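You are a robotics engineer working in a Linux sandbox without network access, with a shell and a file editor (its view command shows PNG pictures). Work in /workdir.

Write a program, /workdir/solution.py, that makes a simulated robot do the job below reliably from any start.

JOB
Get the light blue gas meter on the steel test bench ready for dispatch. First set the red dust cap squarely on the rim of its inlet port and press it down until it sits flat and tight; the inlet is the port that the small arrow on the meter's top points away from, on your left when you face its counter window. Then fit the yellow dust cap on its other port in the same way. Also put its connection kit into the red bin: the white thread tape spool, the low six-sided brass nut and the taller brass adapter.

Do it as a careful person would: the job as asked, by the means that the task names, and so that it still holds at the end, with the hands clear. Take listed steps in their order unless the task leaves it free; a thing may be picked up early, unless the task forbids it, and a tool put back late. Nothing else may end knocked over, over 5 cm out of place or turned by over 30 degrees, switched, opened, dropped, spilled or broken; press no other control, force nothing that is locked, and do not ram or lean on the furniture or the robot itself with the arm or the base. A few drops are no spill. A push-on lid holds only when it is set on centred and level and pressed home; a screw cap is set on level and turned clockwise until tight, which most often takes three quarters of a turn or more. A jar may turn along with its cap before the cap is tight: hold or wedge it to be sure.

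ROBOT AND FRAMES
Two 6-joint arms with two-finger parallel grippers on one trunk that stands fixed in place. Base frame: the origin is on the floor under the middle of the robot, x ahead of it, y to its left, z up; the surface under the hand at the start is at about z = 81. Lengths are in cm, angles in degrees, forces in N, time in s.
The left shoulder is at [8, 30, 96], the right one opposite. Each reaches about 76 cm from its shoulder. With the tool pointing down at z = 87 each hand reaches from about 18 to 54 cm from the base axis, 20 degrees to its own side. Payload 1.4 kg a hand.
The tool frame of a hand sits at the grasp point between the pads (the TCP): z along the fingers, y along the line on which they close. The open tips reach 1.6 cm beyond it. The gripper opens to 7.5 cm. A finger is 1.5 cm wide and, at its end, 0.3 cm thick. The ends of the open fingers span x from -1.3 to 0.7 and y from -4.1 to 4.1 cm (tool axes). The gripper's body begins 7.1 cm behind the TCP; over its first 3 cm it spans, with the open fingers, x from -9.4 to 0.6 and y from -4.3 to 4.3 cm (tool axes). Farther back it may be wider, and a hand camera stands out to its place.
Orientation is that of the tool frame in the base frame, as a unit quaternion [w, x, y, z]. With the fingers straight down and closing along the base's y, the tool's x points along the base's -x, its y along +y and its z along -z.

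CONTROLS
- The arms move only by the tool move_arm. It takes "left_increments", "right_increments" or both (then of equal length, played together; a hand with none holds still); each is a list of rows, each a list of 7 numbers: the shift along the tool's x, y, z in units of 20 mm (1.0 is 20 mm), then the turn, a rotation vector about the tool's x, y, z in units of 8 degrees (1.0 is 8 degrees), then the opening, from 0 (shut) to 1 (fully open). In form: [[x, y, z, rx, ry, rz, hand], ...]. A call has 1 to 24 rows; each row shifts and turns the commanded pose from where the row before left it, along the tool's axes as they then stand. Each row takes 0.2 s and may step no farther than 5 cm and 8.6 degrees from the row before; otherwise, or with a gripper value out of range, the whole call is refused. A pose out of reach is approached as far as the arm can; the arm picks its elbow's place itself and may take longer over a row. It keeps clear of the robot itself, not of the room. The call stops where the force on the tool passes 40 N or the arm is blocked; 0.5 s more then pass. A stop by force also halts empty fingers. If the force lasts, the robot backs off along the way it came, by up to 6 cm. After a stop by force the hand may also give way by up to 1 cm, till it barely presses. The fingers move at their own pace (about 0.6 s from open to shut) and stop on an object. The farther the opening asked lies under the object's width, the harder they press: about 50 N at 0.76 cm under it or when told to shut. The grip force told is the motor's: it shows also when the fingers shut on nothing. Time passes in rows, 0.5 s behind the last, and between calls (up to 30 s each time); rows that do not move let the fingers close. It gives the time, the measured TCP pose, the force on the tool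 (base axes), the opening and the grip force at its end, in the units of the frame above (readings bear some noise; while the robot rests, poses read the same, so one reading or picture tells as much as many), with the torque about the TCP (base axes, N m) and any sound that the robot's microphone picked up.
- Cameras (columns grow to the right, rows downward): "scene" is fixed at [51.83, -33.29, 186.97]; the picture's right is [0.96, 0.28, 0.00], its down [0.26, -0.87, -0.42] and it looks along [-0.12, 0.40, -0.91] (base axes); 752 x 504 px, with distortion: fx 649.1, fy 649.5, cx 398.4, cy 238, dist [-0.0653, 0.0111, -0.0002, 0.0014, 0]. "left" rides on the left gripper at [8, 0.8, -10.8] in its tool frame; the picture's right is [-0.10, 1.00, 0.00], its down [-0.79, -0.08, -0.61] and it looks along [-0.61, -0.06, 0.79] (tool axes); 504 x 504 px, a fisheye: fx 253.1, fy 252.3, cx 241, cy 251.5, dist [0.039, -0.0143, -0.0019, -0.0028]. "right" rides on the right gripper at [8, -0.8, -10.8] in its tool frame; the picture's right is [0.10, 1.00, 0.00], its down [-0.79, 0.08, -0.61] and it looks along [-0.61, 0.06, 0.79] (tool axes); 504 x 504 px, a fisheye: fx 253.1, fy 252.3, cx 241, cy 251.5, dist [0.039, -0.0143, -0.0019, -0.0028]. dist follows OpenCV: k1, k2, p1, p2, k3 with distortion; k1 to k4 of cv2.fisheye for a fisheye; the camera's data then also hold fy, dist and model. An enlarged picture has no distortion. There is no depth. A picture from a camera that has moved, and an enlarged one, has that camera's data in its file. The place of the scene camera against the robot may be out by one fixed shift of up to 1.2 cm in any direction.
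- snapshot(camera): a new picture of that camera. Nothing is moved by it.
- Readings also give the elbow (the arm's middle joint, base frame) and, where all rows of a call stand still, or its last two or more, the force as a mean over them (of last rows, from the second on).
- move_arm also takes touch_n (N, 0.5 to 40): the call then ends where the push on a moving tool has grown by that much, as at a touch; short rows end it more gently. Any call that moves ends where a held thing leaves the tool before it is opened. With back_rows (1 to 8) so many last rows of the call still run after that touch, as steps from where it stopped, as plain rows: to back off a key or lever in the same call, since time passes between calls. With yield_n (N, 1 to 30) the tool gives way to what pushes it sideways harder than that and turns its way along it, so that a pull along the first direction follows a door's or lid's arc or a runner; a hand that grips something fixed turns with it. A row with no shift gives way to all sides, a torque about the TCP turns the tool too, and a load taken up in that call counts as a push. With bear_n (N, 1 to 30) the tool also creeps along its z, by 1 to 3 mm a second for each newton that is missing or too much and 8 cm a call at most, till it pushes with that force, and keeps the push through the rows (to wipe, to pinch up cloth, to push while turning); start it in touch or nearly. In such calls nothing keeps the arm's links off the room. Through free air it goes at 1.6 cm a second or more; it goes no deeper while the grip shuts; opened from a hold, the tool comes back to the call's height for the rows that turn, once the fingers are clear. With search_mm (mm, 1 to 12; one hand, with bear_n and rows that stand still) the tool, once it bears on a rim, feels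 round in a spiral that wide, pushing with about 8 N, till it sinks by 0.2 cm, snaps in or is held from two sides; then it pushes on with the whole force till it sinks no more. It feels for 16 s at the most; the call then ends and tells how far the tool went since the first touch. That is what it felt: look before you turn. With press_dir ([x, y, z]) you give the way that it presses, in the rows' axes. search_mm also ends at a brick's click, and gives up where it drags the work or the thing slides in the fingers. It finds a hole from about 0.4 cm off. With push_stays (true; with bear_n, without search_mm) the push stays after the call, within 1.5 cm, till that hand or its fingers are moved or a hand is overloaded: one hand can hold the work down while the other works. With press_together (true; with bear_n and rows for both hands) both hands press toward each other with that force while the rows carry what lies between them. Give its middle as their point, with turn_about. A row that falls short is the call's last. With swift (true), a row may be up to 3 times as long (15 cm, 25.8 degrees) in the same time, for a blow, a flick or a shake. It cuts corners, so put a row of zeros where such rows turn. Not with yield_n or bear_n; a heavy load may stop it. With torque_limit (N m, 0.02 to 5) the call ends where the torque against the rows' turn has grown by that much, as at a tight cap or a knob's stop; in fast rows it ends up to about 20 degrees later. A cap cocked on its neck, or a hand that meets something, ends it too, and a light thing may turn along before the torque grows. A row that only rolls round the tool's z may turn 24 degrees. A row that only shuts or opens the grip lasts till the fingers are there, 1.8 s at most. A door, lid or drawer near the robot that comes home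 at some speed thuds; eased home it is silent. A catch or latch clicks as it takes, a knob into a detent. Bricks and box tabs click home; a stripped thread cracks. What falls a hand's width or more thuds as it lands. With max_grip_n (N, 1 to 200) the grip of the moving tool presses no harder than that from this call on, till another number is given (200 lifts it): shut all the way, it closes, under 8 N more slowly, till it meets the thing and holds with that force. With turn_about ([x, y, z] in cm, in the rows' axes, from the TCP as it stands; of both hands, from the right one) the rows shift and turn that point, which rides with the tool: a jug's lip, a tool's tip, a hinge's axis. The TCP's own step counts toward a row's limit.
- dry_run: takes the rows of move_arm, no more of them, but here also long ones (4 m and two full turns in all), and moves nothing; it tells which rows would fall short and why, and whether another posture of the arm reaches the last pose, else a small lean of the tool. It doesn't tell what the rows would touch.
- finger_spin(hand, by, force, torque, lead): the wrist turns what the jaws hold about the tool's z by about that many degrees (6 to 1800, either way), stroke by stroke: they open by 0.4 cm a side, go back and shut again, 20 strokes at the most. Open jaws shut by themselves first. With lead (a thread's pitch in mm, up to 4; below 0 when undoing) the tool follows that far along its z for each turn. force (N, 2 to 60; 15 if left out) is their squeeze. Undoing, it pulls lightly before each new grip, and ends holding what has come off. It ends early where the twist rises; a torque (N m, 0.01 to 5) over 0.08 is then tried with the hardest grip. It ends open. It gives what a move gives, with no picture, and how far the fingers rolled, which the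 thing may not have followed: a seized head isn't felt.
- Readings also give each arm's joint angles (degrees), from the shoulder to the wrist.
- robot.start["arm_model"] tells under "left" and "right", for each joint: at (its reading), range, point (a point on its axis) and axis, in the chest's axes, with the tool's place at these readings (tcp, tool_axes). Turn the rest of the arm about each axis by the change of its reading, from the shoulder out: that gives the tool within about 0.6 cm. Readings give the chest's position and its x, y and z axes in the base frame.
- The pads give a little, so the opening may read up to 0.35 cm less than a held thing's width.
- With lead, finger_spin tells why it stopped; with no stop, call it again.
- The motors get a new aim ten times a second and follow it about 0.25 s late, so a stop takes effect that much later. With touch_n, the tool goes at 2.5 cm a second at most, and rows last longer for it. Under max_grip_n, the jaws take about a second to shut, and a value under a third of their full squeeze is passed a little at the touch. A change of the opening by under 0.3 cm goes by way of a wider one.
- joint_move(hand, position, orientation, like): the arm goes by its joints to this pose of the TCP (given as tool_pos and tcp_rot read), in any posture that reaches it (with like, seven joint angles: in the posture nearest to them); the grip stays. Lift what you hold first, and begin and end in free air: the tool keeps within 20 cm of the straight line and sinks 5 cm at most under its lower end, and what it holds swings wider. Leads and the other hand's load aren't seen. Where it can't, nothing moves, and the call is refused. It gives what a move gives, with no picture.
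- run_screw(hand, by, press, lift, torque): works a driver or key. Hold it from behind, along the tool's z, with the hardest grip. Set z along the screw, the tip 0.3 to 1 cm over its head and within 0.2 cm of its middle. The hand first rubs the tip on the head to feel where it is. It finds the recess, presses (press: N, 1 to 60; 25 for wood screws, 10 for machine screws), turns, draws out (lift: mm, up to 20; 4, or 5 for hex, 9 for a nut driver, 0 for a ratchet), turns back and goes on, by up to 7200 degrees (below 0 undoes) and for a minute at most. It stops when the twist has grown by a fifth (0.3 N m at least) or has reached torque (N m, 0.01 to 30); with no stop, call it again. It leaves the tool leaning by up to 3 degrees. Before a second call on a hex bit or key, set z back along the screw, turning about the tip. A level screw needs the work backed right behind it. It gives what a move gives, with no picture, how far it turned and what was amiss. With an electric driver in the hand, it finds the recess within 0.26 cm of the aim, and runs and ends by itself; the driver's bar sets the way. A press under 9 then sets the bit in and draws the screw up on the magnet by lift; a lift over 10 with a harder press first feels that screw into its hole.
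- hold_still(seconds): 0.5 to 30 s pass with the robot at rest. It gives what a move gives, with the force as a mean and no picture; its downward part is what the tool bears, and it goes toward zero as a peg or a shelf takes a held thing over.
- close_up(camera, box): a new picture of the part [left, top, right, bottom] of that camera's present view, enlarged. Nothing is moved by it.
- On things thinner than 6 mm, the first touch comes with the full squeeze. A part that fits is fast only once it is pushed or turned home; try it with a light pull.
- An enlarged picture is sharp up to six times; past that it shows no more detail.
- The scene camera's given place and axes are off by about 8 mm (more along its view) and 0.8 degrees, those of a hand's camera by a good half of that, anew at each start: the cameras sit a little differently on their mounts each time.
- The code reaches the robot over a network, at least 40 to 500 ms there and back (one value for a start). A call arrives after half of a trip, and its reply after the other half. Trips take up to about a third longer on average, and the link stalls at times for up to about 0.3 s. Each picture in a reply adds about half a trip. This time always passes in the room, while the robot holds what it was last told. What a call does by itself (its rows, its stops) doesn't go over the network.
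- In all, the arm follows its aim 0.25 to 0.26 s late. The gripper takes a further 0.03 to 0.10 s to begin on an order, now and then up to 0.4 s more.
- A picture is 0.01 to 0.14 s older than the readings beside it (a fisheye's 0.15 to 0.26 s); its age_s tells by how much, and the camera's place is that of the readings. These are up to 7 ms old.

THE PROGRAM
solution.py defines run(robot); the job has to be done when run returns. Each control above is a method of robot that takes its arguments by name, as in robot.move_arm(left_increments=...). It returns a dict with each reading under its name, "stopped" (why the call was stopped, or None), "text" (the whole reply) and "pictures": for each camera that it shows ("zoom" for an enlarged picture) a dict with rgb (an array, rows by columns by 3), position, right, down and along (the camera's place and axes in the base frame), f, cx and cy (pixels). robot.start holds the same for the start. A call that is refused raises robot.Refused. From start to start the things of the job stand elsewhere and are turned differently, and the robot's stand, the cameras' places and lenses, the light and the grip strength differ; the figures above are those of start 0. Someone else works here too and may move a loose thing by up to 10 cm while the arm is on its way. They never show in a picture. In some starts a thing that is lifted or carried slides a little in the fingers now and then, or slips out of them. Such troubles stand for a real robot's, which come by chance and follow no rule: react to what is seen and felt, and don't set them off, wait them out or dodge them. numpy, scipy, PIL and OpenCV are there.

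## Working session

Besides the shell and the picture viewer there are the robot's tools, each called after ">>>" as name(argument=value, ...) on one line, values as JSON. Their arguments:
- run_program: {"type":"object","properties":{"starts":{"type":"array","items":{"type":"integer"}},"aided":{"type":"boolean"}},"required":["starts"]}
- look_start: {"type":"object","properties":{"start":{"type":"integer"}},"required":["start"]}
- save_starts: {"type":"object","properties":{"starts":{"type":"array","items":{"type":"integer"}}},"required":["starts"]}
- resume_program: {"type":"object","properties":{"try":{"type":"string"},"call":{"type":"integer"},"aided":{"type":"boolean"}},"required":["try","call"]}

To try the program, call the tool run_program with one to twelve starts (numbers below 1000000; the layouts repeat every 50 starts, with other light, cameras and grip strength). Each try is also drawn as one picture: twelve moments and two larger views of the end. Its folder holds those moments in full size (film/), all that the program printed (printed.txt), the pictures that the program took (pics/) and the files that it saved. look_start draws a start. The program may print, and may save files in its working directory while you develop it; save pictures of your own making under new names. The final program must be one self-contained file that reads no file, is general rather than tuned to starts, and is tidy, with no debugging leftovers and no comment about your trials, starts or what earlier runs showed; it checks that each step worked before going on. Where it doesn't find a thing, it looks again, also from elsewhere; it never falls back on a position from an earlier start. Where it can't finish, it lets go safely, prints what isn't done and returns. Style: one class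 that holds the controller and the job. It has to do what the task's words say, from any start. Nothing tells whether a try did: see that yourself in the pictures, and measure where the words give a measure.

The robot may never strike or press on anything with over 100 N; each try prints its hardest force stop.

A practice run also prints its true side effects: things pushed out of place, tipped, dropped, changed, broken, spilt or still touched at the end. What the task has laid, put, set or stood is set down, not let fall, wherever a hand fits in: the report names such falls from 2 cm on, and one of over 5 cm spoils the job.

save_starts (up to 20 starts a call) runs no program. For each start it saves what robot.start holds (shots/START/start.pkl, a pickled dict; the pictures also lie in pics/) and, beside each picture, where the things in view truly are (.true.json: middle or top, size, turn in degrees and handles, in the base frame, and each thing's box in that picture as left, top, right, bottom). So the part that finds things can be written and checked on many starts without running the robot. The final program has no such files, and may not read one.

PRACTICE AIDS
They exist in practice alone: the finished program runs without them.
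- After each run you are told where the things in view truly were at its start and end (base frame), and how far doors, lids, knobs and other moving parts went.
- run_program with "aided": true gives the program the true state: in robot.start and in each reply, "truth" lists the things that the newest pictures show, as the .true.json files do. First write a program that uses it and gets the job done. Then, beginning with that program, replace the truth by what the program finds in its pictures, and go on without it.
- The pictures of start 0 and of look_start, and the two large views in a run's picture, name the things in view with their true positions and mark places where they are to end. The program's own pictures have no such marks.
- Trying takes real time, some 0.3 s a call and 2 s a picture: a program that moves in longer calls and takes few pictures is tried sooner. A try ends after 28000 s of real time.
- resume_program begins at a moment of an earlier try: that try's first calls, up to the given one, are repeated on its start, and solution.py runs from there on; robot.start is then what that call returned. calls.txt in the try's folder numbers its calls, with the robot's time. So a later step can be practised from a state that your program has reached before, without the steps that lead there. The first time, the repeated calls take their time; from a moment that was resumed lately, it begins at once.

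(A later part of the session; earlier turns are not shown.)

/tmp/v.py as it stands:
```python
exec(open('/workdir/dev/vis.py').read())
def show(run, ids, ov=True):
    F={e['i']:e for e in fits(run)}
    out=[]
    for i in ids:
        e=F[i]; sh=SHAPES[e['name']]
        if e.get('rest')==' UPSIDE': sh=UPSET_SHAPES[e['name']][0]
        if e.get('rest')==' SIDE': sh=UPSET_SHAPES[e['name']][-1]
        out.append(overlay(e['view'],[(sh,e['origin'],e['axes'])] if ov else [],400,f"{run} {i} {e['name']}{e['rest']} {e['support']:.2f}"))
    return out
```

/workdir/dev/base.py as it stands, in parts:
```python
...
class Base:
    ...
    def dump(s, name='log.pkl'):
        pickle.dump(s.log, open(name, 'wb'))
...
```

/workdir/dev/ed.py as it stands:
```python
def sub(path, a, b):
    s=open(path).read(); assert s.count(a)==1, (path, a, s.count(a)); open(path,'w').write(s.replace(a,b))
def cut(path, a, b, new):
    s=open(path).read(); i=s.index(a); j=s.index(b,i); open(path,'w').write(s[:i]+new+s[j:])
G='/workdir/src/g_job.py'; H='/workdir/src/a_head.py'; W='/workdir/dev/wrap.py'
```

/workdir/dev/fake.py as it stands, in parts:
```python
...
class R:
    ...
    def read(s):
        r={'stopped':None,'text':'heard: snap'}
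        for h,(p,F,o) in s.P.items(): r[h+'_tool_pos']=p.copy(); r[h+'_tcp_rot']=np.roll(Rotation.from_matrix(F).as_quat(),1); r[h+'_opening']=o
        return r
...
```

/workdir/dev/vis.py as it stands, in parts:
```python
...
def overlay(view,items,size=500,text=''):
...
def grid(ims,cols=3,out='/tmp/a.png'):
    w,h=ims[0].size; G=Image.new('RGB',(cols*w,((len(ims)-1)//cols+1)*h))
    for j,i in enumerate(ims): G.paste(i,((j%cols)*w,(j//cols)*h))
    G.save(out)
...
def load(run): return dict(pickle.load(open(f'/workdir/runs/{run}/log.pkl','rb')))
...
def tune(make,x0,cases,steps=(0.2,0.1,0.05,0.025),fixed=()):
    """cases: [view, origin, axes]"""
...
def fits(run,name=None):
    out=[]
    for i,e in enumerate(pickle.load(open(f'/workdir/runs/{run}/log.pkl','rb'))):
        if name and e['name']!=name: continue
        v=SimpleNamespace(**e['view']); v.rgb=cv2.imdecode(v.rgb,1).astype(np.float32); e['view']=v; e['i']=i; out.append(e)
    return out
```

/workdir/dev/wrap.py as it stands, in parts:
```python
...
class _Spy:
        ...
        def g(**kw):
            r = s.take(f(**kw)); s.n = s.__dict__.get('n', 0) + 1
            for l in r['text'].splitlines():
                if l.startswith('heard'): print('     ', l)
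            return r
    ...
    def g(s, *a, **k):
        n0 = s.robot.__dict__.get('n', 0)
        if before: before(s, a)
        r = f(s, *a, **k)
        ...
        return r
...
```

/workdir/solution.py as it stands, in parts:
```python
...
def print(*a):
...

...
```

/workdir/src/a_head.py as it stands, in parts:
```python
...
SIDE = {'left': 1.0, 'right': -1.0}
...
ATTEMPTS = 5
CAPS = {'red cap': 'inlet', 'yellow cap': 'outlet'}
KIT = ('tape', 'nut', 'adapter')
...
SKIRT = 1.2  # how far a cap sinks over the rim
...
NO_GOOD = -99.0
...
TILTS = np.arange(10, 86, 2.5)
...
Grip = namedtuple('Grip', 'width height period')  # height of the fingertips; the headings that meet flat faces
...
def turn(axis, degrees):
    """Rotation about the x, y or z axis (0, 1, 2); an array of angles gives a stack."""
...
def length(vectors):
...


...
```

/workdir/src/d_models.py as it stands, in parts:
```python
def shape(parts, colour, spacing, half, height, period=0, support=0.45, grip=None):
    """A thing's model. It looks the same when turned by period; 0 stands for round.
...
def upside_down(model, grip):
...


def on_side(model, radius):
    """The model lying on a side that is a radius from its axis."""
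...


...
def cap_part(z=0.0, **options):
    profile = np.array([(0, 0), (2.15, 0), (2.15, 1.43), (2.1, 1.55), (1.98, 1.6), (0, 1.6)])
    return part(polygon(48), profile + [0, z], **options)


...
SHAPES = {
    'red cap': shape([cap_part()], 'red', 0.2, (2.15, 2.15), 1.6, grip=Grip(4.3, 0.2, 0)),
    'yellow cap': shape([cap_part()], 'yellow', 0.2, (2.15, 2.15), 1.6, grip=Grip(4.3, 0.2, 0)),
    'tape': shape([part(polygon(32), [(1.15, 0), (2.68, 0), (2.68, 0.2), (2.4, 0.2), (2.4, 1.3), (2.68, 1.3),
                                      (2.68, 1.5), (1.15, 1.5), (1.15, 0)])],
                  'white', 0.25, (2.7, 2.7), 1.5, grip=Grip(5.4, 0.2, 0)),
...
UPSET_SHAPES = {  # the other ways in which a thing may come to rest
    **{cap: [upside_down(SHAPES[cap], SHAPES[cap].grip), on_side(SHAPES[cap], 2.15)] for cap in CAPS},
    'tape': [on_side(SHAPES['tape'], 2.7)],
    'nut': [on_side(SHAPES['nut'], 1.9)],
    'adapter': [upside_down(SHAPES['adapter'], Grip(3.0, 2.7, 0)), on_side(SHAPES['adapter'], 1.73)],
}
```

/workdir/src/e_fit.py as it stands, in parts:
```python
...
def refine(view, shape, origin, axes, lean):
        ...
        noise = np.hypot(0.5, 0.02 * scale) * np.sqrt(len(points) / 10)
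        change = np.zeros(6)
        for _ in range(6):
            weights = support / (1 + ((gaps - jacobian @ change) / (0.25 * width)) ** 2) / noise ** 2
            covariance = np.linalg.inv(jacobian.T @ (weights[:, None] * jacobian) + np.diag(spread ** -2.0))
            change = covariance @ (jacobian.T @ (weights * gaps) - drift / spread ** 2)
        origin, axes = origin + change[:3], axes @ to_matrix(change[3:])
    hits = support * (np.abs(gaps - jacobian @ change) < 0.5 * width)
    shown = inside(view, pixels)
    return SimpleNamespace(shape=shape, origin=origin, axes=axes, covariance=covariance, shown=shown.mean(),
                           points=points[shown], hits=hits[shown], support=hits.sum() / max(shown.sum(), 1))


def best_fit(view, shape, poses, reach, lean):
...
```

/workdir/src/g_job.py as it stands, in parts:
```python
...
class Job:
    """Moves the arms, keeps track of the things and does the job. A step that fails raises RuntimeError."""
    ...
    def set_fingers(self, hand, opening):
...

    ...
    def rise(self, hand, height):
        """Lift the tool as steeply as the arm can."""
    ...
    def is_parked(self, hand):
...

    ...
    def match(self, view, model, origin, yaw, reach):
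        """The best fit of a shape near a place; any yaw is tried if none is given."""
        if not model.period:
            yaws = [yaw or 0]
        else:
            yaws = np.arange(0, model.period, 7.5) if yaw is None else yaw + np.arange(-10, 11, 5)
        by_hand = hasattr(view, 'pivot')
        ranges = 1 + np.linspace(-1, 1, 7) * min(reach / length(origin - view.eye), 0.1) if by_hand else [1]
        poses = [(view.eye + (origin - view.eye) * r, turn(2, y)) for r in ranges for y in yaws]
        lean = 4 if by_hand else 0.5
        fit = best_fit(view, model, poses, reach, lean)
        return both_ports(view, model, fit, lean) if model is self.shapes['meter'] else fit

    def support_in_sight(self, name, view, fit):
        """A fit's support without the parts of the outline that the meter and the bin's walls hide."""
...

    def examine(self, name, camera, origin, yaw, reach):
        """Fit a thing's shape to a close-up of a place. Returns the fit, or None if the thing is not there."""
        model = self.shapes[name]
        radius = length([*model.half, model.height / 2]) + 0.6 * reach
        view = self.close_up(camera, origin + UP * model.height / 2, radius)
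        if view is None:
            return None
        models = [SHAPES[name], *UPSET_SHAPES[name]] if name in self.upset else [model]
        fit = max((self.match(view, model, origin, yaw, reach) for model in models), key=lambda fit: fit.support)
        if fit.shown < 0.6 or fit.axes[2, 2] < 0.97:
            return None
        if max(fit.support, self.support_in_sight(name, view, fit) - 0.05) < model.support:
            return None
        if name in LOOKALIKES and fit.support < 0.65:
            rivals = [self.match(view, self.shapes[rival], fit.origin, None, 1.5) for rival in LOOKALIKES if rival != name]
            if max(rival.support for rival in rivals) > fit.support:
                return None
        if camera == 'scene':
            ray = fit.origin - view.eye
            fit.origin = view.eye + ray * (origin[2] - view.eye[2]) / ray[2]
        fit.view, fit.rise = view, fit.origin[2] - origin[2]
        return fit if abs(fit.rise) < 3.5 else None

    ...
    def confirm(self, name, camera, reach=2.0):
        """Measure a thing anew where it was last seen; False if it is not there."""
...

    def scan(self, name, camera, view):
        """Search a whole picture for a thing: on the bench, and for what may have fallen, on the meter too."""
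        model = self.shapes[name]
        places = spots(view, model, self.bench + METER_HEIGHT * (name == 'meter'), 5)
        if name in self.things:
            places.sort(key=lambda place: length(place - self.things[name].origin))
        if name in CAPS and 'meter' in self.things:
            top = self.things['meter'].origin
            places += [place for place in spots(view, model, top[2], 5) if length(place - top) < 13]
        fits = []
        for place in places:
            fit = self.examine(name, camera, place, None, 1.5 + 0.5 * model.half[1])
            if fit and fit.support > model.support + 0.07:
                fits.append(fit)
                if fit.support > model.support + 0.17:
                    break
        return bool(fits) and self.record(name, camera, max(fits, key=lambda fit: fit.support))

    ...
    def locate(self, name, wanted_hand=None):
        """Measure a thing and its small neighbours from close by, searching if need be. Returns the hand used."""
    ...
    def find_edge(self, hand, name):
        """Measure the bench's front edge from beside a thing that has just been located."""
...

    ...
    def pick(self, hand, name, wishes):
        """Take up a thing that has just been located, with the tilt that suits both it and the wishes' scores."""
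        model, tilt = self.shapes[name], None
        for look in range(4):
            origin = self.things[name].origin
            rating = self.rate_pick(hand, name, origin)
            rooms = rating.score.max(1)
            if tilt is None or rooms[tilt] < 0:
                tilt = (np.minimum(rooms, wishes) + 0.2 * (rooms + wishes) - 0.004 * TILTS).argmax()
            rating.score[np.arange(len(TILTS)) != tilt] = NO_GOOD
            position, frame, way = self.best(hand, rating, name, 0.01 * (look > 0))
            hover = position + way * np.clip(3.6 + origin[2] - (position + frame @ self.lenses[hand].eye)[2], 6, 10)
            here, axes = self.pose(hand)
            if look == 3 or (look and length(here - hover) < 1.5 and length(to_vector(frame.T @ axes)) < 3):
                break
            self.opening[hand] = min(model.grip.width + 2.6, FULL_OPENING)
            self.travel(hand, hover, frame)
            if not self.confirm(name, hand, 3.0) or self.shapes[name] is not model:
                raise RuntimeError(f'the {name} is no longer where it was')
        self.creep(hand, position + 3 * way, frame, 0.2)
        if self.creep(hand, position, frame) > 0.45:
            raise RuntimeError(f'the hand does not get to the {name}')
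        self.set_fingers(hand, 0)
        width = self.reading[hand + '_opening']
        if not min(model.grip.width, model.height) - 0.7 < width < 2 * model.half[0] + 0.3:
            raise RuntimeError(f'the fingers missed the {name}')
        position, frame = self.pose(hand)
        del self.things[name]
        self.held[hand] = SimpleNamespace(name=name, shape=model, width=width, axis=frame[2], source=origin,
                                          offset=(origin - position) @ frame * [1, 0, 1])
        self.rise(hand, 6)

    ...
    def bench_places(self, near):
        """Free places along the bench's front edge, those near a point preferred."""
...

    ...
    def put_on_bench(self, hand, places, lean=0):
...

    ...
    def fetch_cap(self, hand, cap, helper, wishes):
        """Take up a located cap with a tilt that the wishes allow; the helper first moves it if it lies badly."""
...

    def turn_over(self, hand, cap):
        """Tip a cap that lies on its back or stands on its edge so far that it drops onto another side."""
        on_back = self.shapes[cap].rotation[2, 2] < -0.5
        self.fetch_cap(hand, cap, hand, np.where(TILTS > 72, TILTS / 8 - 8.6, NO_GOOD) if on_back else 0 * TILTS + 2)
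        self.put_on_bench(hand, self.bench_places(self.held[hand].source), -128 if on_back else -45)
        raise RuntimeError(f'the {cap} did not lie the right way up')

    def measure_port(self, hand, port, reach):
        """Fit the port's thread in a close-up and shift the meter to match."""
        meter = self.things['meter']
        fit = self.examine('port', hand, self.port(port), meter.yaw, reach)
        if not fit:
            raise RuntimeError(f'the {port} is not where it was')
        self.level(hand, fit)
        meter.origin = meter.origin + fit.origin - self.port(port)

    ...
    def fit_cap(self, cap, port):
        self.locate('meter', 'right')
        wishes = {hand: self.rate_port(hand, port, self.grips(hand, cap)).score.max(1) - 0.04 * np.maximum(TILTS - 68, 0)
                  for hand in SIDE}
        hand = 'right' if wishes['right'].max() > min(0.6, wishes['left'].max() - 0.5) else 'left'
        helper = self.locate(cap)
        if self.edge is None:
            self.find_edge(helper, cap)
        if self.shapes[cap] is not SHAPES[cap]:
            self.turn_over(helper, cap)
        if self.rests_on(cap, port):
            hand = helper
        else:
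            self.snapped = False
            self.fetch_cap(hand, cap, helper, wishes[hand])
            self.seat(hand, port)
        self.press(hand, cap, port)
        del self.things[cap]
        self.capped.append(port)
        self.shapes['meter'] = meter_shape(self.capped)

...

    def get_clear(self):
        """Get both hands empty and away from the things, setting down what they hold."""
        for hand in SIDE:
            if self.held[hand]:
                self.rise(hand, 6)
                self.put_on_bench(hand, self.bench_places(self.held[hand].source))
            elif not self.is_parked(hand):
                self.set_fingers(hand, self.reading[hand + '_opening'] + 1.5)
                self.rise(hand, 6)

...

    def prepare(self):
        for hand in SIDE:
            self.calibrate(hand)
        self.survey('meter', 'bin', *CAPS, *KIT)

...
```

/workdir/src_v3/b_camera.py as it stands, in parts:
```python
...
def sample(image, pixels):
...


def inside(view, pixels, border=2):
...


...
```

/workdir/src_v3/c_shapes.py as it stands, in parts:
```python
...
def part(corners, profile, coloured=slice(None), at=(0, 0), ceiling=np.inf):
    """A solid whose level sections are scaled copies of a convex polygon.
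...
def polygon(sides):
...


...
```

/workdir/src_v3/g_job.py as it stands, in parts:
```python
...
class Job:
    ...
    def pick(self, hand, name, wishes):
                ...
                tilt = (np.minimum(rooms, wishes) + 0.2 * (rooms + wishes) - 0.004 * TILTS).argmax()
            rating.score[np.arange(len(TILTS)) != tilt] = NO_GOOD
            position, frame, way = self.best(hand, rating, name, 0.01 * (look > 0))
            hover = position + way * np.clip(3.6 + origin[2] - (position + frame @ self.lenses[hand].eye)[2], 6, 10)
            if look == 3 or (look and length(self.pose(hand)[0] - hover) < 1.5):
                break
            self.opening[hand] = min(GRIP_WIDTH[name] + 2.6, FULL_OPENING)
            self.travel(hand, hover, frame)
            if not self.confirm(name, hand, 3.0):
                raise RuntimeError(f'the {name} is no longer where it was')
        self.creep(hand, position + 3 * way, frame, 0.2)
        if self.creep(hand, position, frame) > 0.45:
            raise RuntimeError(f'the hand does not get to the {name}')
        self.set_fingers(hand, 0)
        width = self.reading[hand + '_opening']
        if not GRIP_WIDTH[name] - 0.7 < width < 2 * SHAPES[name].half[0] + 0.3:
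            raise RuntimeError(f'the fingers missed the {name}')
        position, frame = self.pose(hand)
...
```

View /tmp/a.png

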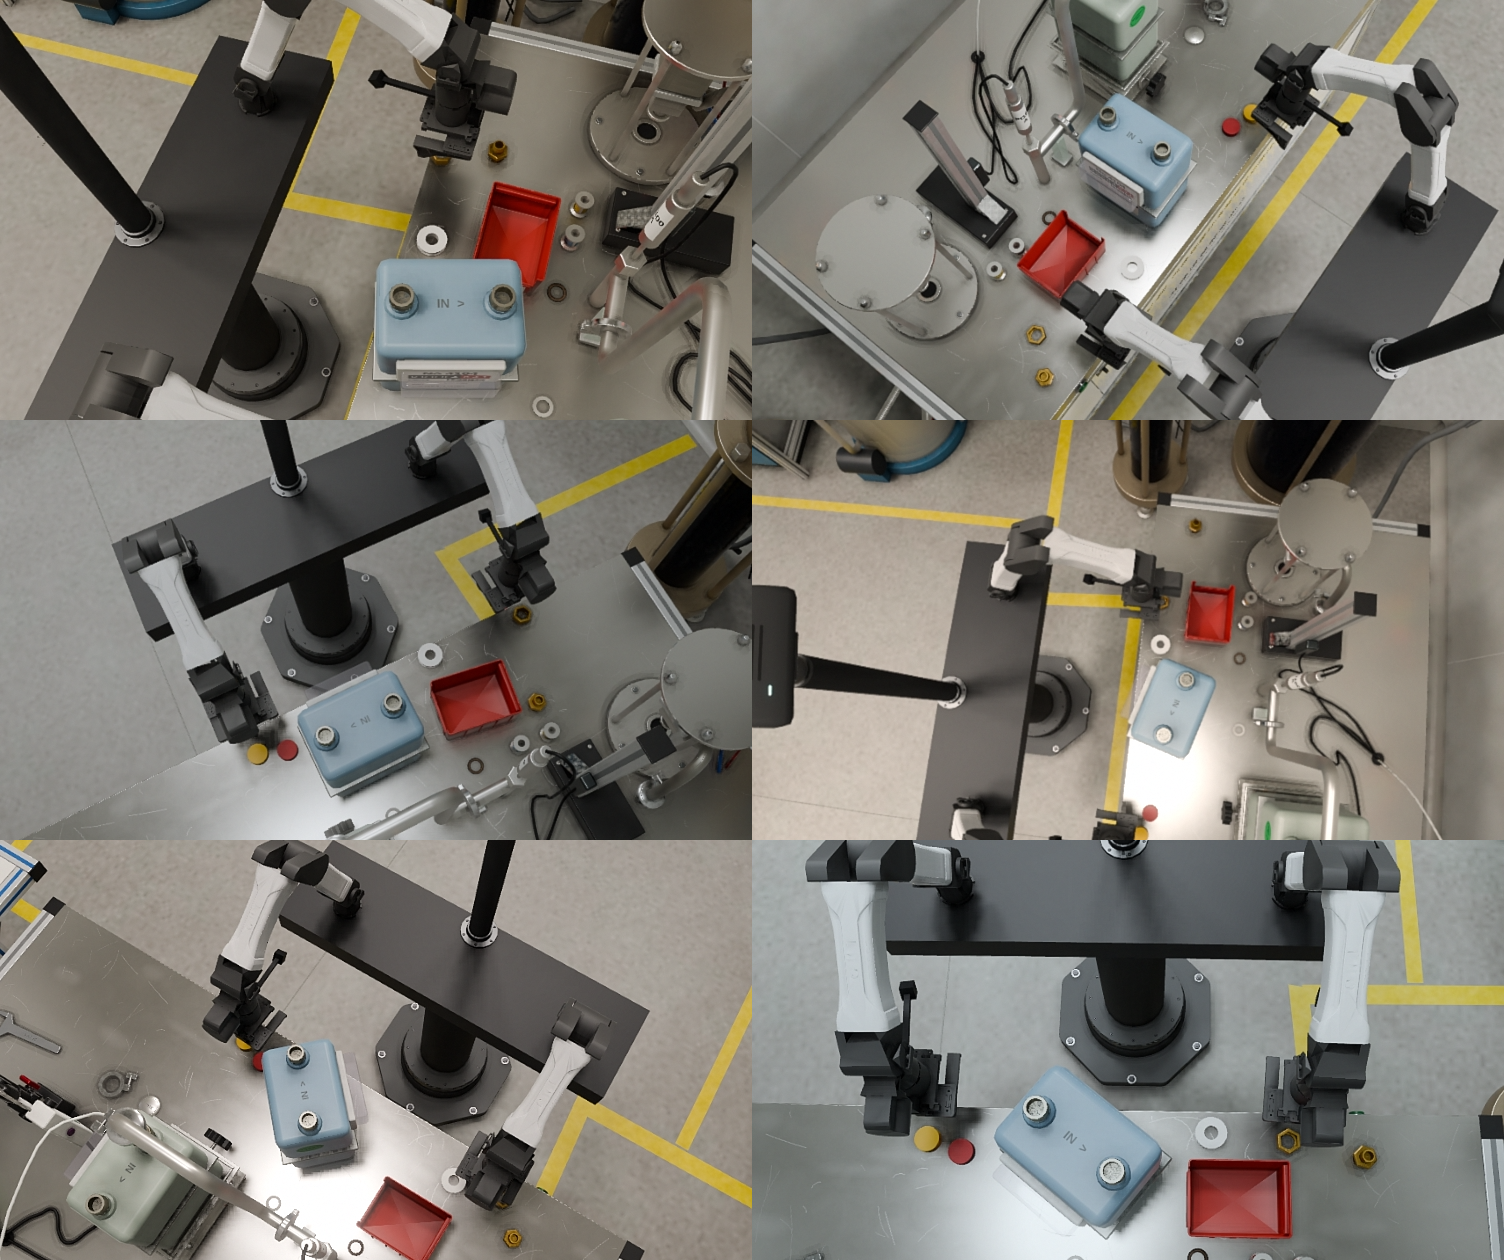

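```bash
cd /workdir && cp -r src src_v4 && cat > /tmp/e.py <<'E'
exec(open('/workdir/dev/ed.py').read())
D='/workdir/src/d_models.py'; F='/workdir/src/e_fit.py'; C='/workdir/src/c_shapes.py'
sub(D,"""    profile = np.array([(0, 0), (2.15, 0), (2.15, 1.43), (2.1, 1.55), (1.98, 1.6), (0, 1.6)])
""","""    profile = np.array([(0, 1.25), (1.75, 1.25), (1.75, 0), (2.15, 0), (2.15, 1.43), (2.1, 1.55), (1.98, 1.6), (0, 1.6)])
""")
sub(F,"""    shown = inside(view, pixels)
    return SimpleNamespace(shape=shape, origin=origin, axes=axes, covariance=covariance, shown=shown.mean(),
""","""    shown = inside(view, pixels)
    within = (pixels + normals * contrast[:, None] * 0.2 * scale)[None, contrast != 0]
    return SimpleNamespace(shape=shape, origin=origin, axes=axes, covariance=covariance, shown=shown.mean(),
                           tint=tint(sample(view.rgb, within), shape.colour).mean(),
""")
E
python /tmp/e.py; grep -n "def on_side" -A8 src/*.py | head -12
cat > /tmp/2.py <<'E'
exec(open('/tmp/v.py').read())
F={e['i']:e for e in fits('026_start0')}; F7={e['i']:e for e in fits('026_start7')}
def mk(x):
    p=np.array([(0,x[1]),(x[0],x[1]),(x[2],0),(2.15,0),(2.15,1.43),(2.1,1.55),(1.98,1.6),(0,1.6)])
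    return upside_down(shape([part(polygon(48),p)],'red',0.2,(2.15,2.15),1.6),None)
cases=[[F[i]['view'],F[i]['origin'],F[i]['axes']] for i in (169,172)]
x=tune(mk,[1.75,1.25,1.75],cases,steps=(0.1,0.05,0.025))
grid([overlay(c[0],[(mk(x),c[1],c[2])],600) for c in cases],2)
E
python /tmp/2.py
```

```text
src/d_models.py:16:def on_side(model, radius):
src/d_models.py-17-    """The model lying on a side that is a radius from its axis."""
src/d_models.py-18-    half = max(model.half[0], model.height / 2)
src/d_models.py-19-    return SimpleNamespace(**vars(model) | dict(
src/d_models.py-20-        half=(half + 0.3,) * 2, height=2 * radius, period=360, grip=Grip(2 * half, radius - 1.2, 90),
src/d_models.py-21-        rotation=turn(0, 90), shift=np.array([0, model.height / 2, radius])))
src/d_models.py-22-
src/d_models.py-23-
src/d_models.py-24-def port_part(x, threaded=False):
0.1 [1.85 1.15 1.75] 1.049
0.05 [1.8  1.2  1.75] 0.995
0.025 [1.8  1.2  1.77] 0.984
```

View /tmp/a.png

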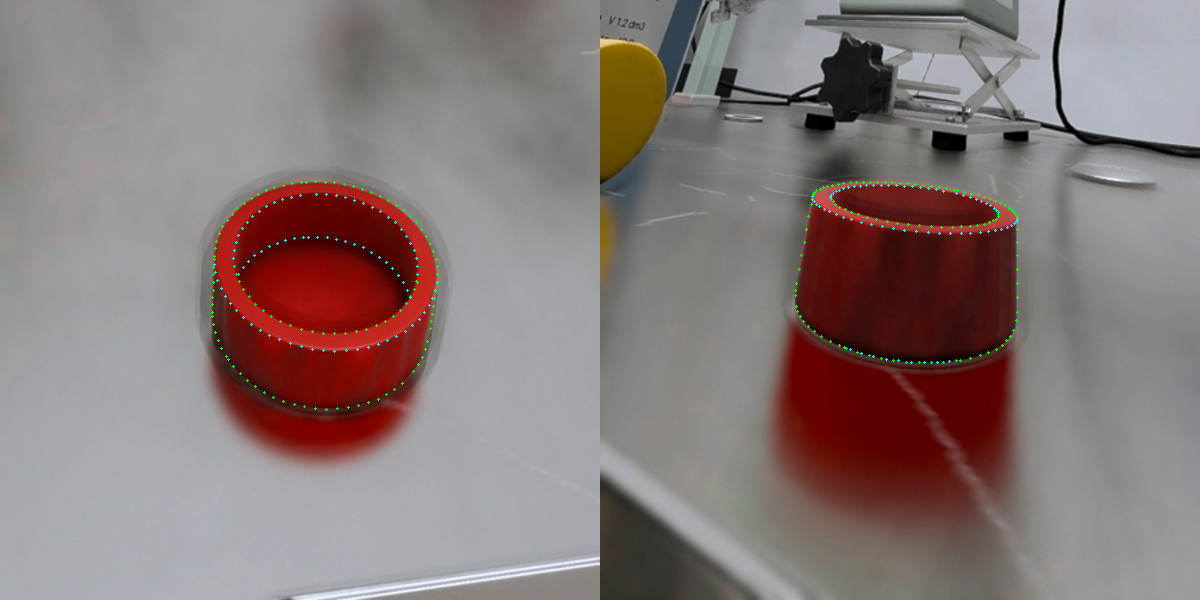

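```bash
cd /workdir && cat > /tmp/e.py <<'E'
exec(open('/workdir/dev/ed.py').read())
D='/workdir/src/d_models.py'; F='/workdir/src/e_fit.py'; C='/workdir/src/c_shapes.py'
sub(D,"""    profile = np.array([(0, 1.25), (1.75, 1.25), (1.75, 0), (2.15, 0), (2.15, 1.43), (2.1, 1.55), (1.98, 1.6), (0, 1.6)])
    return part(polygon(48), profile + [0, z], **options)
""","""    profile = [(0, SKIRT), (1.78, SKIRT), (1.78, 0), (2.15, 0), (2.15, 1.43), (2.1, 1.55), (1.98, 1.6), (0, 1.6)]
    return part(polygon(48), np.array(profile) + [0, z], **options)
""")
cut(D,"def on_side(","def port_part",'''def on_side(model, radius):
    """The model lying along x on a side that is a radius from its axis; it is best gripped across that axis."""
    half = max(model.half[0], model.height / 2)
    return SimpleNamespace(**vars(model) | dict(
        half=(half + 0.3,) * 2, height=2 * radius, period=360, support=model.support - 0.08,
        grip=Grip(2 * half, radius - 1.2, 180),
        rotation=turn(2, 90) @ turn(0, 90), shift=np.array([-model.height / 2, 0, radius])))


''')
sub(G,"""        ranges = 1 + np.linspace(-1, 1, 7) * min(reach / length(origin - view.eye), 0.1) if by_hand else [1]
""","""        spread = min(reach / length(origin - view.eye), 0.2)
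        ranges = 1 + spread * np.linspace(-1, 1, 2 * int(spread / 0.035) + 3) if by_hand else [1]
""")
E
python /tmp/e.py
cat > dev/regress.py <<'E'
# re-run Job.match on logged views with the present code; prints per-fit old/new support, error, tint
import sys,os
exec(open('/workdir/dev/vis.py').read()); exec(open('/workdir/src/g_job.py').read())
NAMES = {'meter': 'gas meter', 'bin': 'flat-cell bin', 'tape': 'thread tape', 'nut': 'union nut', 'adapter': 'brass adapter', 'red cap': 'dust cap', 'yellow cap': 'dust cap'}
def true_of(e, near):
    c=[t for t in e['truth'] if t['name']==NAMES.get(e['name']) and 'foot_top_z' in t]
    if not c: return None, None
    t=min(c,key=lambda t: length(np.array(t['centre'])-near))
    return np.array([*t['centre'][:2], t['foot_top_z'][0]]), t['tilt']
job=SimpleNamespace(shapes=dict(SHAPES))
out=[]
for run in sys.argv[2:]:
    for e in fits(run):
        if e['name'] not in (*CAPS,*KIT,'bin') or e.get('rest') or e['reach']==1.2: continue
        o,_=e['guess']; models=[SHAPES[e['name']]]
        if run.startswith('026') or os.environ.get('ALL'): models+=UPSET_SHAPES.get(e['name'],[])
        yaw=np.degrees(np.arctan2(e['axes'][1,0],e['axes'][0,0])) if e['name']=='bin' and e['support']>0.4 else None
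        fs=[Job.match(job,e['view'],m,o,yaw,e['reach']) for m in models]
        t,tilt=true_of(e,fs[0].origin)
        out.append(dict(run=run,i=e['i'],name=e['name'],hand=hasattr(e['view'],'pivot'),old=e['support'],oldo=e['origin'],t=t,tilt=tilt,
            new=[dict(sup=f.support,o=f.origin,a=f.axes,tint=f.tint,hits=f.hits.sum(),n=len(f.hits)) for f in fs]))
pickle.dump(out,open(sys.argv[1],'wb'))
E
export OMP_NUM_THREADS=1; (time python dev/regress.py /tmp/r1.pkl 026_start0 026_start7) 2>&1 | tail -4 & (time python dev/regress.py /tmp/r2.pkl 025_start50 025_start51 025_start52 025_start53 025_start54 025_start55 025_start56 025_start57 025_start58 025_start60 025_start66 025_start68) 2>&1 | tail -4; wait
```

```text
Still running in the background as job /tmp/bash_jobs.1000/24ea0b40a311 (pid 4144).
```

```bash
cd /workdir && cat > /tmp/e.py <<'E'
exec(open('/workdir/dev/ed.py').read())
sub(G,"""        fit = max((self.match(view, model, origin, yaw, reach) for model in models), key=lambda fit: fit.support)
        if fit.shown < 0.6 or fit.axes[2, 2] < 0.97:
            return None
        if max(fit.support, self.support_in_sight(name, view, fit) - 0.05) < model.support:
""","""        fit = max((self.match(view, model, origin, yaw, reach) for model in models), key=lambda fit: sum(fit.hits - 0.35))
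        if fit.shown < 0.6 or fit.axes[2, 2] < 0.97:
            return None
        if max(fit.support, self.support_in_sight(name, view, fit) - 0.05) < fit.shape.support:
""")
sub(G,"""            if fit and fit.support > model.support + 0.07:
                fits.append(fit)
                if fit.support > model.support + 0.17:
""","""            if fit and fit.support > fit.shape.support + 0.07:
                fits.append(fit)
                if fit.support > fit.shape.support + 0.17:
""")
sub(G,"""        model, tilt = self.shapes[name], None
        for look in range(4):
""","""        model, tilt = self.shapes[name], None
        self.upset.discard(name)
        for look in range(4):
""")
sub(G,"""            if not self.confirm(name, hand, 3.0) or self.shapes[name] is not model:
""","""            if not self.confirm(name, hand, 3.0):
""")
sub(G,"""        if not min(model.grip.width, model.height) - 0.7 < width < 2 * model.half[0] + 0.3:
""","""        if not 0.8 < width < 2 * model.half[0] + 0.3:
""")
cut(G,"    def turn_over(","    def measure_port",'''    def locate_upright(self, cap):
        """Locate a cap; if it lies on its back or stands on its edge, tip it over until it is upright."""
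        for _ in range(4):
            hand = self.locate(cap)
            if self.edge is None:
                self.find_edge(hand, cap)
            if self.shapes[cap] is SHAPES[cap]:
                return hand
            on_back = self.shapes[cap].rotation[2, 2] < -0.5
            self.fetch_cap(hand, cap, hand, np.where(TILTS > 72, TILTS / 8 - 8.6, NO_GOOD) if on_back else 0 * TILTS + 2)
            self.put_on_bench(hand, self.bench_places(self.held[hand].source), -128 if on_back else -45)
            self.upset.add(cap)
        raise RuntimeError(f'the {cap} does not come upright')

''')
sub(G,"""        helper = self.locate(cap)
        if self.edge is None:
            self.find_edge(helper, cap)
        if self.shapes[cap] is not SHAPES[cap]:
            self.turn_over(helper, cap)
""","""        helper = self.locate_upright(cap)
""")
cut(G,"    def get_clear(","    def prepare",'''    def get_clear(self, hand):
        """Get a hand empty and away from the things, setting down what it holds."""
        if self.held[hand]:
            self.rise(hand, 6)
            self.put_on_bench(hand, self.bench_places(self.held[hand].source))
        elif not self.is_parked(hand):
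            self.set_fingers(hand, self.reading[hand + '_opening'] + 1.5)
            self.rise(hand, 6)

    def succeeds(self, what, step, *arguments):
        try:
            step(*arguments)
        except (RuntimeError, self.robot.Refused) as trouble:
            print(f'{what}: {trouble}')
            return False
        return True

    def attempt(self, what, step, *arguments, times=ATTEMPTS):
        """Try a step until it works, getting the hands clear after each failure."""
        for _ in range(times):
            if self.succeeds(what, step, *arguments):
                return True
            self.upset |= {what} & UPSET_SHAPES.keys()
            for hand in SIDE:
                any(self.succeeds(f'{hand} hand', self.get_clear, hand) for _ in range(3))
        return False

''')
E
python /tmp/e.py; cat /tmp/bash_jobs.1000/24ea0b40a311/stdout; ls /tmp/r?.pkl
```

```text
ls: cannot access '/tmp/r?.pkl': No such file or directory
```

```bash
cat /tmp/bash_jobs.1000/24ea0b40a311/stdout; ls -la /tmp/r?.pkl; top -bn1 | head -12
```

```text
real	12m19.607s
user	11m39.765s
sys	0m23.318s
-rw-r--r-- 1 agent agent 261904 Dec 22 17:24 /tmp/r2.pkl
top - 17:32:39 up  5:10,  0 users,  load average: 1.00, 1.17, 1.11
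Tasks: 84 total, 2 running, 82 sleep, 0 d-sleep, 0 stopped, 0 zombie
%Cpu(s): 50.0 us,  0.0 sy,  0.0 ni, 47.6 id,  2.4 wa,  0.0 hi,  0.0 si,  0.0 st 
MiB Mem :   3984.8 total,   2104.2 free,   1763.3 used,    348.3 buff/cache     
MiB Swap:      0.0 total,      0.0 free,      0.0 used.   2221.5 avail Mem 

  PID USER      PR  NI    VIRT    RES    SHR S  %CPU  %MEM     TIME+ COMMAND
 4151 agent     20   0 1912080   1.4g  58848 R  99.3  37.2  20:21.12 python3.13
    1 root      10 -10   65820  13540  10008 S   0.0   0.3   1:10.18 process_a+
    2 root      20   0       0      0      0 S   0.0   0.0   0:00.00 kthreadd
    3 root      20   0       0      0      0 S   0.0   0.0   0:00.00 pool_work+
    4 root       0 -20       0      0      0 I   0.0   0.0   0:00.00 kworker/R+
```

```bash
cd /workdir && cat > /tmp/3.py <<'E'
import pickle,numpy as np,sys
np.set_printoptions(suppress=True,precision=2,linewidth=200)
R=pickle.load(open(sys.argv[1],'rb'))
from collections import defaultdict
S=defaultdict(list)
for r in R:
    if r['t'] is None: continue
    n=r['new'][0]; d=np.linalg.norm((n['o']-r['t'])[:2]); true=d<(2.2 if r['hand'] else 3.5)
    S[r['name'],r['hand'],true].append((n['sup'],n['tint'],r['old']))
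    if true and (abs(n['sup']-r['old'])>0.08 or np.linalg.norm(n['o']-r['oldo'])>0.5) and r['hand']:
        print(r['run'],r['i'],r['name'],'old %.2f'%r['old'],r['oldo']-r['t'],'new %.2f'%n['sup'],n['o']-r['t'])
for k,v in sorted(S.items()):
    v=np.array(v); g=v[v[:,0]>0.4] if k[2] else v[v[:,0]>0.3]
    print(k,len(v),'sup',np.percentile(v[:,0],[0,10,50,100]),'tint',np.percentile(g[:,1],[0,5,50,100]) if len(g) else '')
E
python /tmp/3.py /tmp/r2.pkl
```

```text
025_start50 34 yellow cap old 0.60 [-0.13  0.18  0.54] new 0.70 [-0.23  0.03  0.59]
025_start50 39 tape old 0.32 [-0.81  0.41 -0.35] new 0.41 [-1.19  0.69  0.19]
025_start52 70 bin old 0.67 [-0.18 -0.11  0.41] new 0.58 [ 0.07  0.01 -0.19]
025_start52 82 bin old 0.68 [ 0.05 -0.24  0.51] new 0.57 [ 0.05 -0.33  0.54]
025_start53 58 bin old 0.72 [-0.5  -0.15  0.1 ] new 0.49 [-0.25 -0.57 -0.13]
025_start53 63 bin old 0.66 [-0.34 -0.05  0.01] new 0.63 [-0.76 -0.42  0.42]
025_start54 60 bin old 0.61 [-0.13  0.32  0.38] new 0.70 [0.14 0.35 0.3 ]
025_start54 64 bin old 0.72 [0.01 0.48 0.24] new 0.68 [-0.71  0.88  0.62]
025_start56 54 bin old 0.52 [ 0.86 -0.87  0.42] new 0.51 [ 0.32 -0.56  1.18]
025_start56 56 bin old 0.56 [ 0.4  -0.58  1.34] new 0.64 [ 0.49 -0.54  1.27]
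025_start56 57 nut old 0.62 [ 1.15 -0.53  0.51] new 0.60 [ 0.68 -0.53  0.95]
025_start57 59 bin old 0.64 [-0.8  -0.36  1.45] new 0.68 [-0.22 -0.77  1.1 ]
025_start57 61 bin old 0.76 [-0.1  -1.01  0.94] new 0.67 [-0.26 -1.09  0.93]
025_start57 63 nut old 0.63 [ 0.59 -0.89  0.32] new 0.60 [ 0.16 -0.72  0.74]
025_start66 48 bin old 0.73 [-0.44 -0.14  1.11] new 0.73 [-0.49  0.39  1.16]
025_start66 52 bin old 0.65 [-0.91 -0.03  1.51] new 0.68 [-0.43 -0.01  1.16]
025_start68 49 bin old 0.74 [-0.42 -0.19  0.94] new 0.75 [-0.83  0.21  1.13]
025_start68 60 bin old 0.69 [-0.9  -0.02  1.24] new 0.71 [-0.42 -0.41  1.04]
('adapter', False, np.False_) 27 sup [0.12 0.15 0.19 0.67] tint [0.39 0.44 0.57 0.95]
('adapter', False, np.True_) 16 sup [0.36 0.53 0.8  0.88] tint [0.31 0.59 0.96 1.  ]
('adapter', True, np.False_) 36 sup [0.12 0.14 0.22 0.37] tint [0.26 0.27 0.49 0.89]
('adapter', True, np.True_) 49 sup [0.3  0.48 0.77 0.84] tint [0.31 0.42 0.95 1.  ]
('bin', False, np.False_) 7 sup [0.12 0.17 0.28 0.37] tint [0.49 0.5  0.64 0.8 ]
('bin', False, np.True_) 13 sup [0.42 0.47 0.59 0.69] tint [0.62 0.62 0.87 0.98]
('bin', True, np.True_) 151 sup [0.49 0.58 0.68 0.78] tint [0.71 0.8  0.94 1.  ]
('nut', False, np.False_) 26 sup [0.14 0.16 0.2  0.74] tint [0.31 0.45 0.67 1.  ]
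('nut', False, np.True_) 10 sup [0.63 0.64 0.71 0.73] tint [0.79 0.85 0.96 0.99]
('nut', True, np.False_) 19 sup [0.09 0.17 0.24 0.71] tint [0.46 0.47 0.65 0.98]
('nut', True, np.True_) 44 sup [0.5  0.6  0.7  0.81] tint [0.53 0.62 0.97 1.  ]
('red cap', False, np.False_) 15 sup [0.08 0.1  0.15 0.34] tint [0.51 0.51 0.51 0.51]
('red cap', False, np.True_) 12 sup [0.3  0.56 0.83 0.92] tint [0.61 0.65 0.94 1.  ]
('red cap', True, np.True_) 64 sup [0.69 0.77 0.85 0.93] tint [1. 1. 1. 1.]
('tape', False, np.False_) 14 sup [0.17 0.19 0.26 0.64] tint [0.46 0.5  0.63 0.94]
('tape', False, np.True_) 11 sup [0.55 0.59 0.71 0.84] tint [0.77 0.82 0.89 0.98]
('tape', True, np.True_) 38 sup [0.22 0.4  0.76 0.85] tint [0.58 0.63 0.88 0.97]
('yellow cap', False, np.False_) 7 sup [0.31 0.31 0.38 0.41] tint [0.45 0.48 0.66 0.84]
('yellow cap', False, np.True_) 12 sup [0.69 0.7  0.78 0.86] tint [0.83 0.85 0.96 1.  ]
('yellow cap', True, np.False_) 17 sup [0.26 0.27 0.35 0.43] tint [0.   0.17 0.51 0.91]
('yellow cap', True, np.True_) 58 sup [0.62 0.7  0.85 0.93] tint [0.98 0.99 1.   1.  ]
```

```bash
cd /workdir && cat > /tmp/4.py <<'E'
import pickle,numpy as np,sys
np.set_printoptions(suppress=True,precision=1,linewidth=200)
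R=pickle.load(open('/tmp/r1.pkl','rb'))
for r in R:
    if r['t'] is None or r['name']=='bin' or len(r['new'])<2: continue
    sc=[n['hits']-0.35*n['n'] for n in r['new']]; k=int(np.argmax(sc)); n=r['new'][k]
    rest=(['up','side'] if len(sc)==2 else ['up','back','side'])[k]
    d=np.linalg.norm((n['o']-r['t'])[:2]); true=d<(2.2 if r['hand'] else 3.5)
    want={0:'up',1:'side',2:'back'}[round(r['tilt']/90)]
    thr=0.37 if rest=='side' else .45
    if (true and (rest!=want or want!='up' or n['sup']<0.55)) or (not true and n['sup']>thr):
        print(r['run'][-6:],r['i'],r['name'],'H' if r['hand'] else 'S','TRUE ' if true else 'false',want,'->',rest,'!!' if true and rest!=want else '  ',' '.join('%.2f'%x['sup'] for x in r['new']),'tint %.2f'%n['tint'],n['o']-r['t'] if true else n['o'])
E
python /tmp/4.py | cut -c1-120
```

```text
start0 11 yellow cap S false up -> side    0.32 0.17 0.60 tint 0.39 [46.9 69.4 81.2]
start0 25 red cap H TRUE  back -> back    0.58 0.86 0.26 tint 1.00 [0.2 0.  0.3]
start0 50 red cap S false side -> side    0.17 0.10 0.62 tint 1.00 [ 52.7   6.8 104.7]
start0 53 yellow cap S TRUE  side -> side    0.10 0.06 0.71 tint 1.00 [-1.   1.2 -1.4]
start0 56 adapter S TRUE  side -> side    0.28 0.29 0.38 tint 0.88 [-1.   1.3 -0.4]
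start0 73 adapter H TRUE  side -> side    0.30 0.33 0.46 tint 0.95 [-0.2 -0.5 -0. ]
start0 84 adapter H false side -> side    0.32 0.37 0.39 tint 0.33 [68.4 26.1 81.5]
start0 99 adapter H TRUE  side -> side    0.28 0.30 0.57 tint 0.85 [-0.5 -0.7  1.6]
start0 103 nut H false up -> side    0.32 0.52 tint 0.74 [47.1 46.  79.1]
start0 128 adapter H false side -> side    0.26 0.29 0.43 tint 0.30 [71.9 67.1 82.6]
start0 144 red cap H false side -> side    0.35 0.38 0.73 tint 0.01 [ 52.4   5.3 110.1]
start0 153 red cap H false side -> side    0.21 0.16 0.49 tint 0.53 [82.4 10.8 83.2]
start0 156 red cap H TRUE  back -> up !! 0.63 0.53 0.45 tint 0.96 [ 0.6 -0.4 -1.8]
start0 163 yellow cap H TRUE  side -> side    0.20 0.18 0.54 tint 1.00 [-0.1 -0.4  0.4]
start0 166 nut H false up -> side    0.31 0.47 tint 0.98 [ 45.9 -28.5  81.1]
start0 168 red cap H TRUE  back -> back    0.88 0.92 0.52 tint 1.00 [-0.2 -0.1  0.3]
start0 171 red cap H TRUE  back -> back    0.81 0.98 0.17 tint 1.00 [-0.5 -0.4  0.2]
start0 179 red cap H TRUE  up -> side !! 0.10 0.06 0.34 tint 0.00 [ 1.5 -1.5  4.1]
start0 207 yellow cap H TRUE  side -> side    0.22 0.13 0.92 tint 0.98 [-0.3 -0.4  0.6]
start0 210 yellow cap H TRUE  side -> side    0.19 0.19 0.90 tint 1.00 [-0.2 -0.   0.5]
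start0 214 yellow cap H TRUE  side -> side    0.21 0.12 0.79 tint 0.97 [-0.7 -0.3  1.1]
start0 217 yellow cap H TRUE  side -> side    0.20 0.15 0.90 tint 1.00 [-0.3  0.   0.6]
start0 221 yellow cap H TRUE  side -> side    0.22 0.13 0.81 tint 1.00 [-0.3 -0.3  0.9]
start0 224 yellow cap H TRUE  side -> side    0.22 0.16 0.84 tint 1.00 [-0.2 -0.   0.8]
start0 228 yellow cap H TRUE  side -> side    0.23 0.13 0.88 tint 0.98 [-0.5 -0.4  0.8]
start0 231 yellow cap H TRUE  side -> side    0.21 0.15 0.89 tint 1.00 [-0.2  0.   0.5]
start0 235 yellow cap H TRUE  side -> side    0.20 0.17 0.85 tint 0.87 [-1.1 -0.4  1.4]
start0 238 yellow cap H TRUE  side -> side    0.18 0.15 0.89 tint 1.00 [-0.2 -0.2  0.6]
start0 249 adapter H TRUE  side -> side    0.23 0.29 0.44 tint 0.87 [ 0.1 -0.1 -0.6]
start0 264 adapter H TRUE  side -> side    0.27 0.41 0.47 tint 0.84 [-0.6 -0.5  0.5]
start0 269 adapter H TRUE  side -> side    0.32 0.30 0.50 tint 0.90 [ 0.1 -0.4 -0.1]
start0 273 nut H false up -> side    0.34 0.45 tint 0.72 [46.3 46.4 79.1]
start0 275 adapter H TRUE  side -> side    0.33 0.39 0.49 tint 0.96 [-0.1 -0.3 -0.1]
start0 280 adapter H TRUE  side -> side    0.28 0.29 0.50 tint 0.96 [ 0.4 -0.5 -0.4]
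start0 284 nut H false up -> side    0.32 0.46 tint 0.61 [46.6 45.9 78.9]
start0 291 adapter S TRUE  side -> side    0.32 0.37 0.53 tint 0.25 [-1.   0.5  1.8]
start0 295 nut S false up -> side    0.39 0.65 tint 0.11 [53.  20.2 83. ]
start7 2 red cap S TRUE  up -> up    0.49 0.22 0.34 tint 0.52 [-0.1 -2.4  1. ]
start7 23 red cap H false up -> up    0.49 0.34 0.25 tint 0.74 [ 48.1 -41.1  82.7]
start7 30 nut H TRUE  up -> up    0.38 0.39 tint 1.00 [ 2.  -0.6 -2. ]
start7 38 yellow cap S TRUE  side -> side    0.12 0.25 0.74 tint 0.99 [-0.  -2.4  1.8]
start7 41 adapter S TRUE  side -> side    0.26 0.31 0.46 tint 0.93 [-1.5 -2.6  1.1]
start7 58 nut S TRUE  side -> side    0.18 0.42 tint 0.76 [-1.4 -2.5  1.2]
start7 64 nut S false side -> side    0.20 0.59 tint 0.50 [39.  71.2 82.2]
start7 70 adapter H TRUE  side -> side    0.30 0.26 0.51 tint 0.95 [0.9 0.4 0.6]
start7 75 adapter H false side -> side    0.17 0.19 0.41 tint 0.48 [52.4 36.4 84.1]
start7 81 adapter H false side -> side    0.31 0.34 0.38 tint 0.33 [72.1 24.8 82.2]
start7 96 adapter H TRUE  side -> side    0.30 0.30 0.43 tint 0.91 [-0.6  0.9  1.2]
start7 142 yellow cap H false side -> side    0.30 0.22 0.39 tint 0.11 [ 47.4 -29.9  84.4]
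start7 148 red cap H TRUE  up -> up    0.40 0.35 0.22 tint 1.00 [-0.3 -1.8  1.6]
start7 152 yellow cap H TRUE  side -> side    0.22 0.24 0.38 tint 0.56 [-1.8 -0.6  3.2]
start7 161 red cap H TRUE  up -> back !! 0.90 0.70 0.22 tint 1.00 [-1.4 -1.3  1.7]
start7 166 yellow cap H TRUE  side -> side    0.25 0.21 0.83 tint 1.00 [ 0.5 -1.2  2.3]
start7 176 yellow cap H TRUE  side -> side    0.23 0.14 0.84 tint 1.00 [ 0.6 -1.6  2.1]
start7 186 yellow cap H TRUE  side -> side    0.20 0.18 0.88 tint 1.00 [ 0.7 -1.8  2.1]
start7 210 nut H false side -> side    0.24 0.62 tint 0.33 [30.8 71.3 84.3]
start7 213 adapter H false side -> side    0.25 0.27 0.50 tint 0.34 [31.5 72.6 83.2]
start7 214 nut H false side -> side    0.28 0.65 tint 0.35 [30.7 72.6 82.4]
start7 216 nut H false side -> side    0.32 0.68 tint 0.25 [29.9 74.5 84.2]
start7 218 nut H false side -> side    0.35 0.58 tint 0.26 [29.5 76.4 84.1]
start7 221 nut H false side -> side    0.35 0.71 tint 0.60 [29.4 81.8 80.3]
start7 224 adapter H false side -> side    0.30 0.28 0.49 tint 0.40 [30.9 82.5 81.3]
start7 227 nut H false side -> side    0.21 0.74 tint 0.22 [32.  65.  84.1]
start7 229 nut H false side -> side    0.18 0.58 tint 0.09 [31.9 64.6 84.2]
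start7 232 adapter H false side -> side    0.21 0.19 0.39 tint 0.10 [32.7 64.1 82.6]
start7 233 nut H false side -> side    0.26 0.67 tint 0.12 [29.9 66.8 83.7]
start7 235 nut H false side -> side    0.13 0.64 tint 0.21 [29.8 68.2 80.8]
start7 238 nut H false side -> side    0.25 0.42 tint 0.46 [29.8 69.9 84.7]
start7 241 adapter H false side -> side    0.32 0.27 0.50 tint 0.42 [28.6 70.2 85.3]
start7 244 nut H false side -> side    0.24 0.71 tint 0.36 [37.6 63.4 82.7]
start7 246 nut H false side -> side    0.33 0.71 tint 0.26 [35.3 63.5 82.9]
start7 251 nut H false side -> side    0.26 0.72 tint 0.35 [39.4 63.6 79.5]
start7 255 nut H false side -> side    0.21 0.61 tint 0.72 [41.7 60.6 79.4]
start7 258 adapter H false side -> side    0.19 0.19 0.44 tint 0.33 [39.4 61.1 79.6]
start7 259 nut H false side -> side    0.23 0.39 tint 0.21 [38.7 61.2 81.6]
start7 262 adapter H false side -> side    0.20 0.21 0.50 tint 0.13 [40.7 63.5 80.3]
start7 264 nut H false side -> side    0.23 0.72 tint 0.18 [36.5 59.6 83.9]
start7 266 nut H false side -> side    0.24 0.64 tint 0.26 [38.3 60.9 80.6]
start7 268 nut H false side -> side    0.23 0.63 tint 0.26 [37.4 61.3 81.4]
start7 270 nut H false side -> side    0.35 0.71 tint 0.34 [38.4 64.3 80.4]
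start7 273 adapter H TRUE  side -> side    0.27 0.26 0.47 tint 0.80 [-1.   0.3  2.5]
start7 278 adapter H TRUE  side -> side    0.30 0.28 0.52 tint 0.87 [0.1 0.5 0.9]
start7 286 adapter H false side -> side    0.19 0.17 0.38 tint 0.28 [51.4 69.4 82.3]
start7 292 adapter H TRUE  side -> side    0.28 0.26 0.54 tint 0.92 [0.2 0.5 1.5]
start7 298 adapter H TRUE  side -> side    0.39 0.31 0.63 tint 0.94 [0.2 0.5 1. ]
start7 303 adapter H TRUE  side -> side    0.28 0.30 0.60 tint 0.95 [0.3 0.5 1. ]
start7 317 adapter H TRUE  side -> side    0.30 0.24 0.54 tint 0.93 [0.2 0.5 1.4]
start7 325 adapter H TRUE  side -> side    0.30 0.30 0.38 tint 0.50 [-0.  -0.9  0.9]
start7 328 adapter S TRUE  side -> back !! 0.27 0.32 0.29 tint 0.31 [-0.8 -2.6  2.2]
start7 331 adapter S TRUE  side -> back !! 0.30 0.34 0.29 tint 0.25 [-0.6 -2.7  0.6]
start7 346 adapter H false side -> side    0.33 0.38 0.39 tint 0.34 [71.4 23.8 81.8]
start7 349 adapter H false side -> side    0.19 0.22 0.39 tint 0.42 [51.9 33.6 84.2]
start7 355 adapter H false side -> side    0.25 0.31 0.40 tint 0.45 [68.7  6.2 80. ]
start7 367 adapter H TRUE  side -> side    0.19 0.26 0.31 tint 0.28 [-0.7 -1.3 -0.7]
start7 373 adapter H false side -> side    0.24 0.30 0.38 tint 0.46 [50.3 37.3 82.6]
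start7 394 adapter H false side -> side    0.32 0.33 0.38 tint 0.55 [74.1 11.9 81.6]
start7 400 adapter H false side -> side    0.26 0.29 0.42 tint 0.64 [ 49.3 -25.8  82.3]
```

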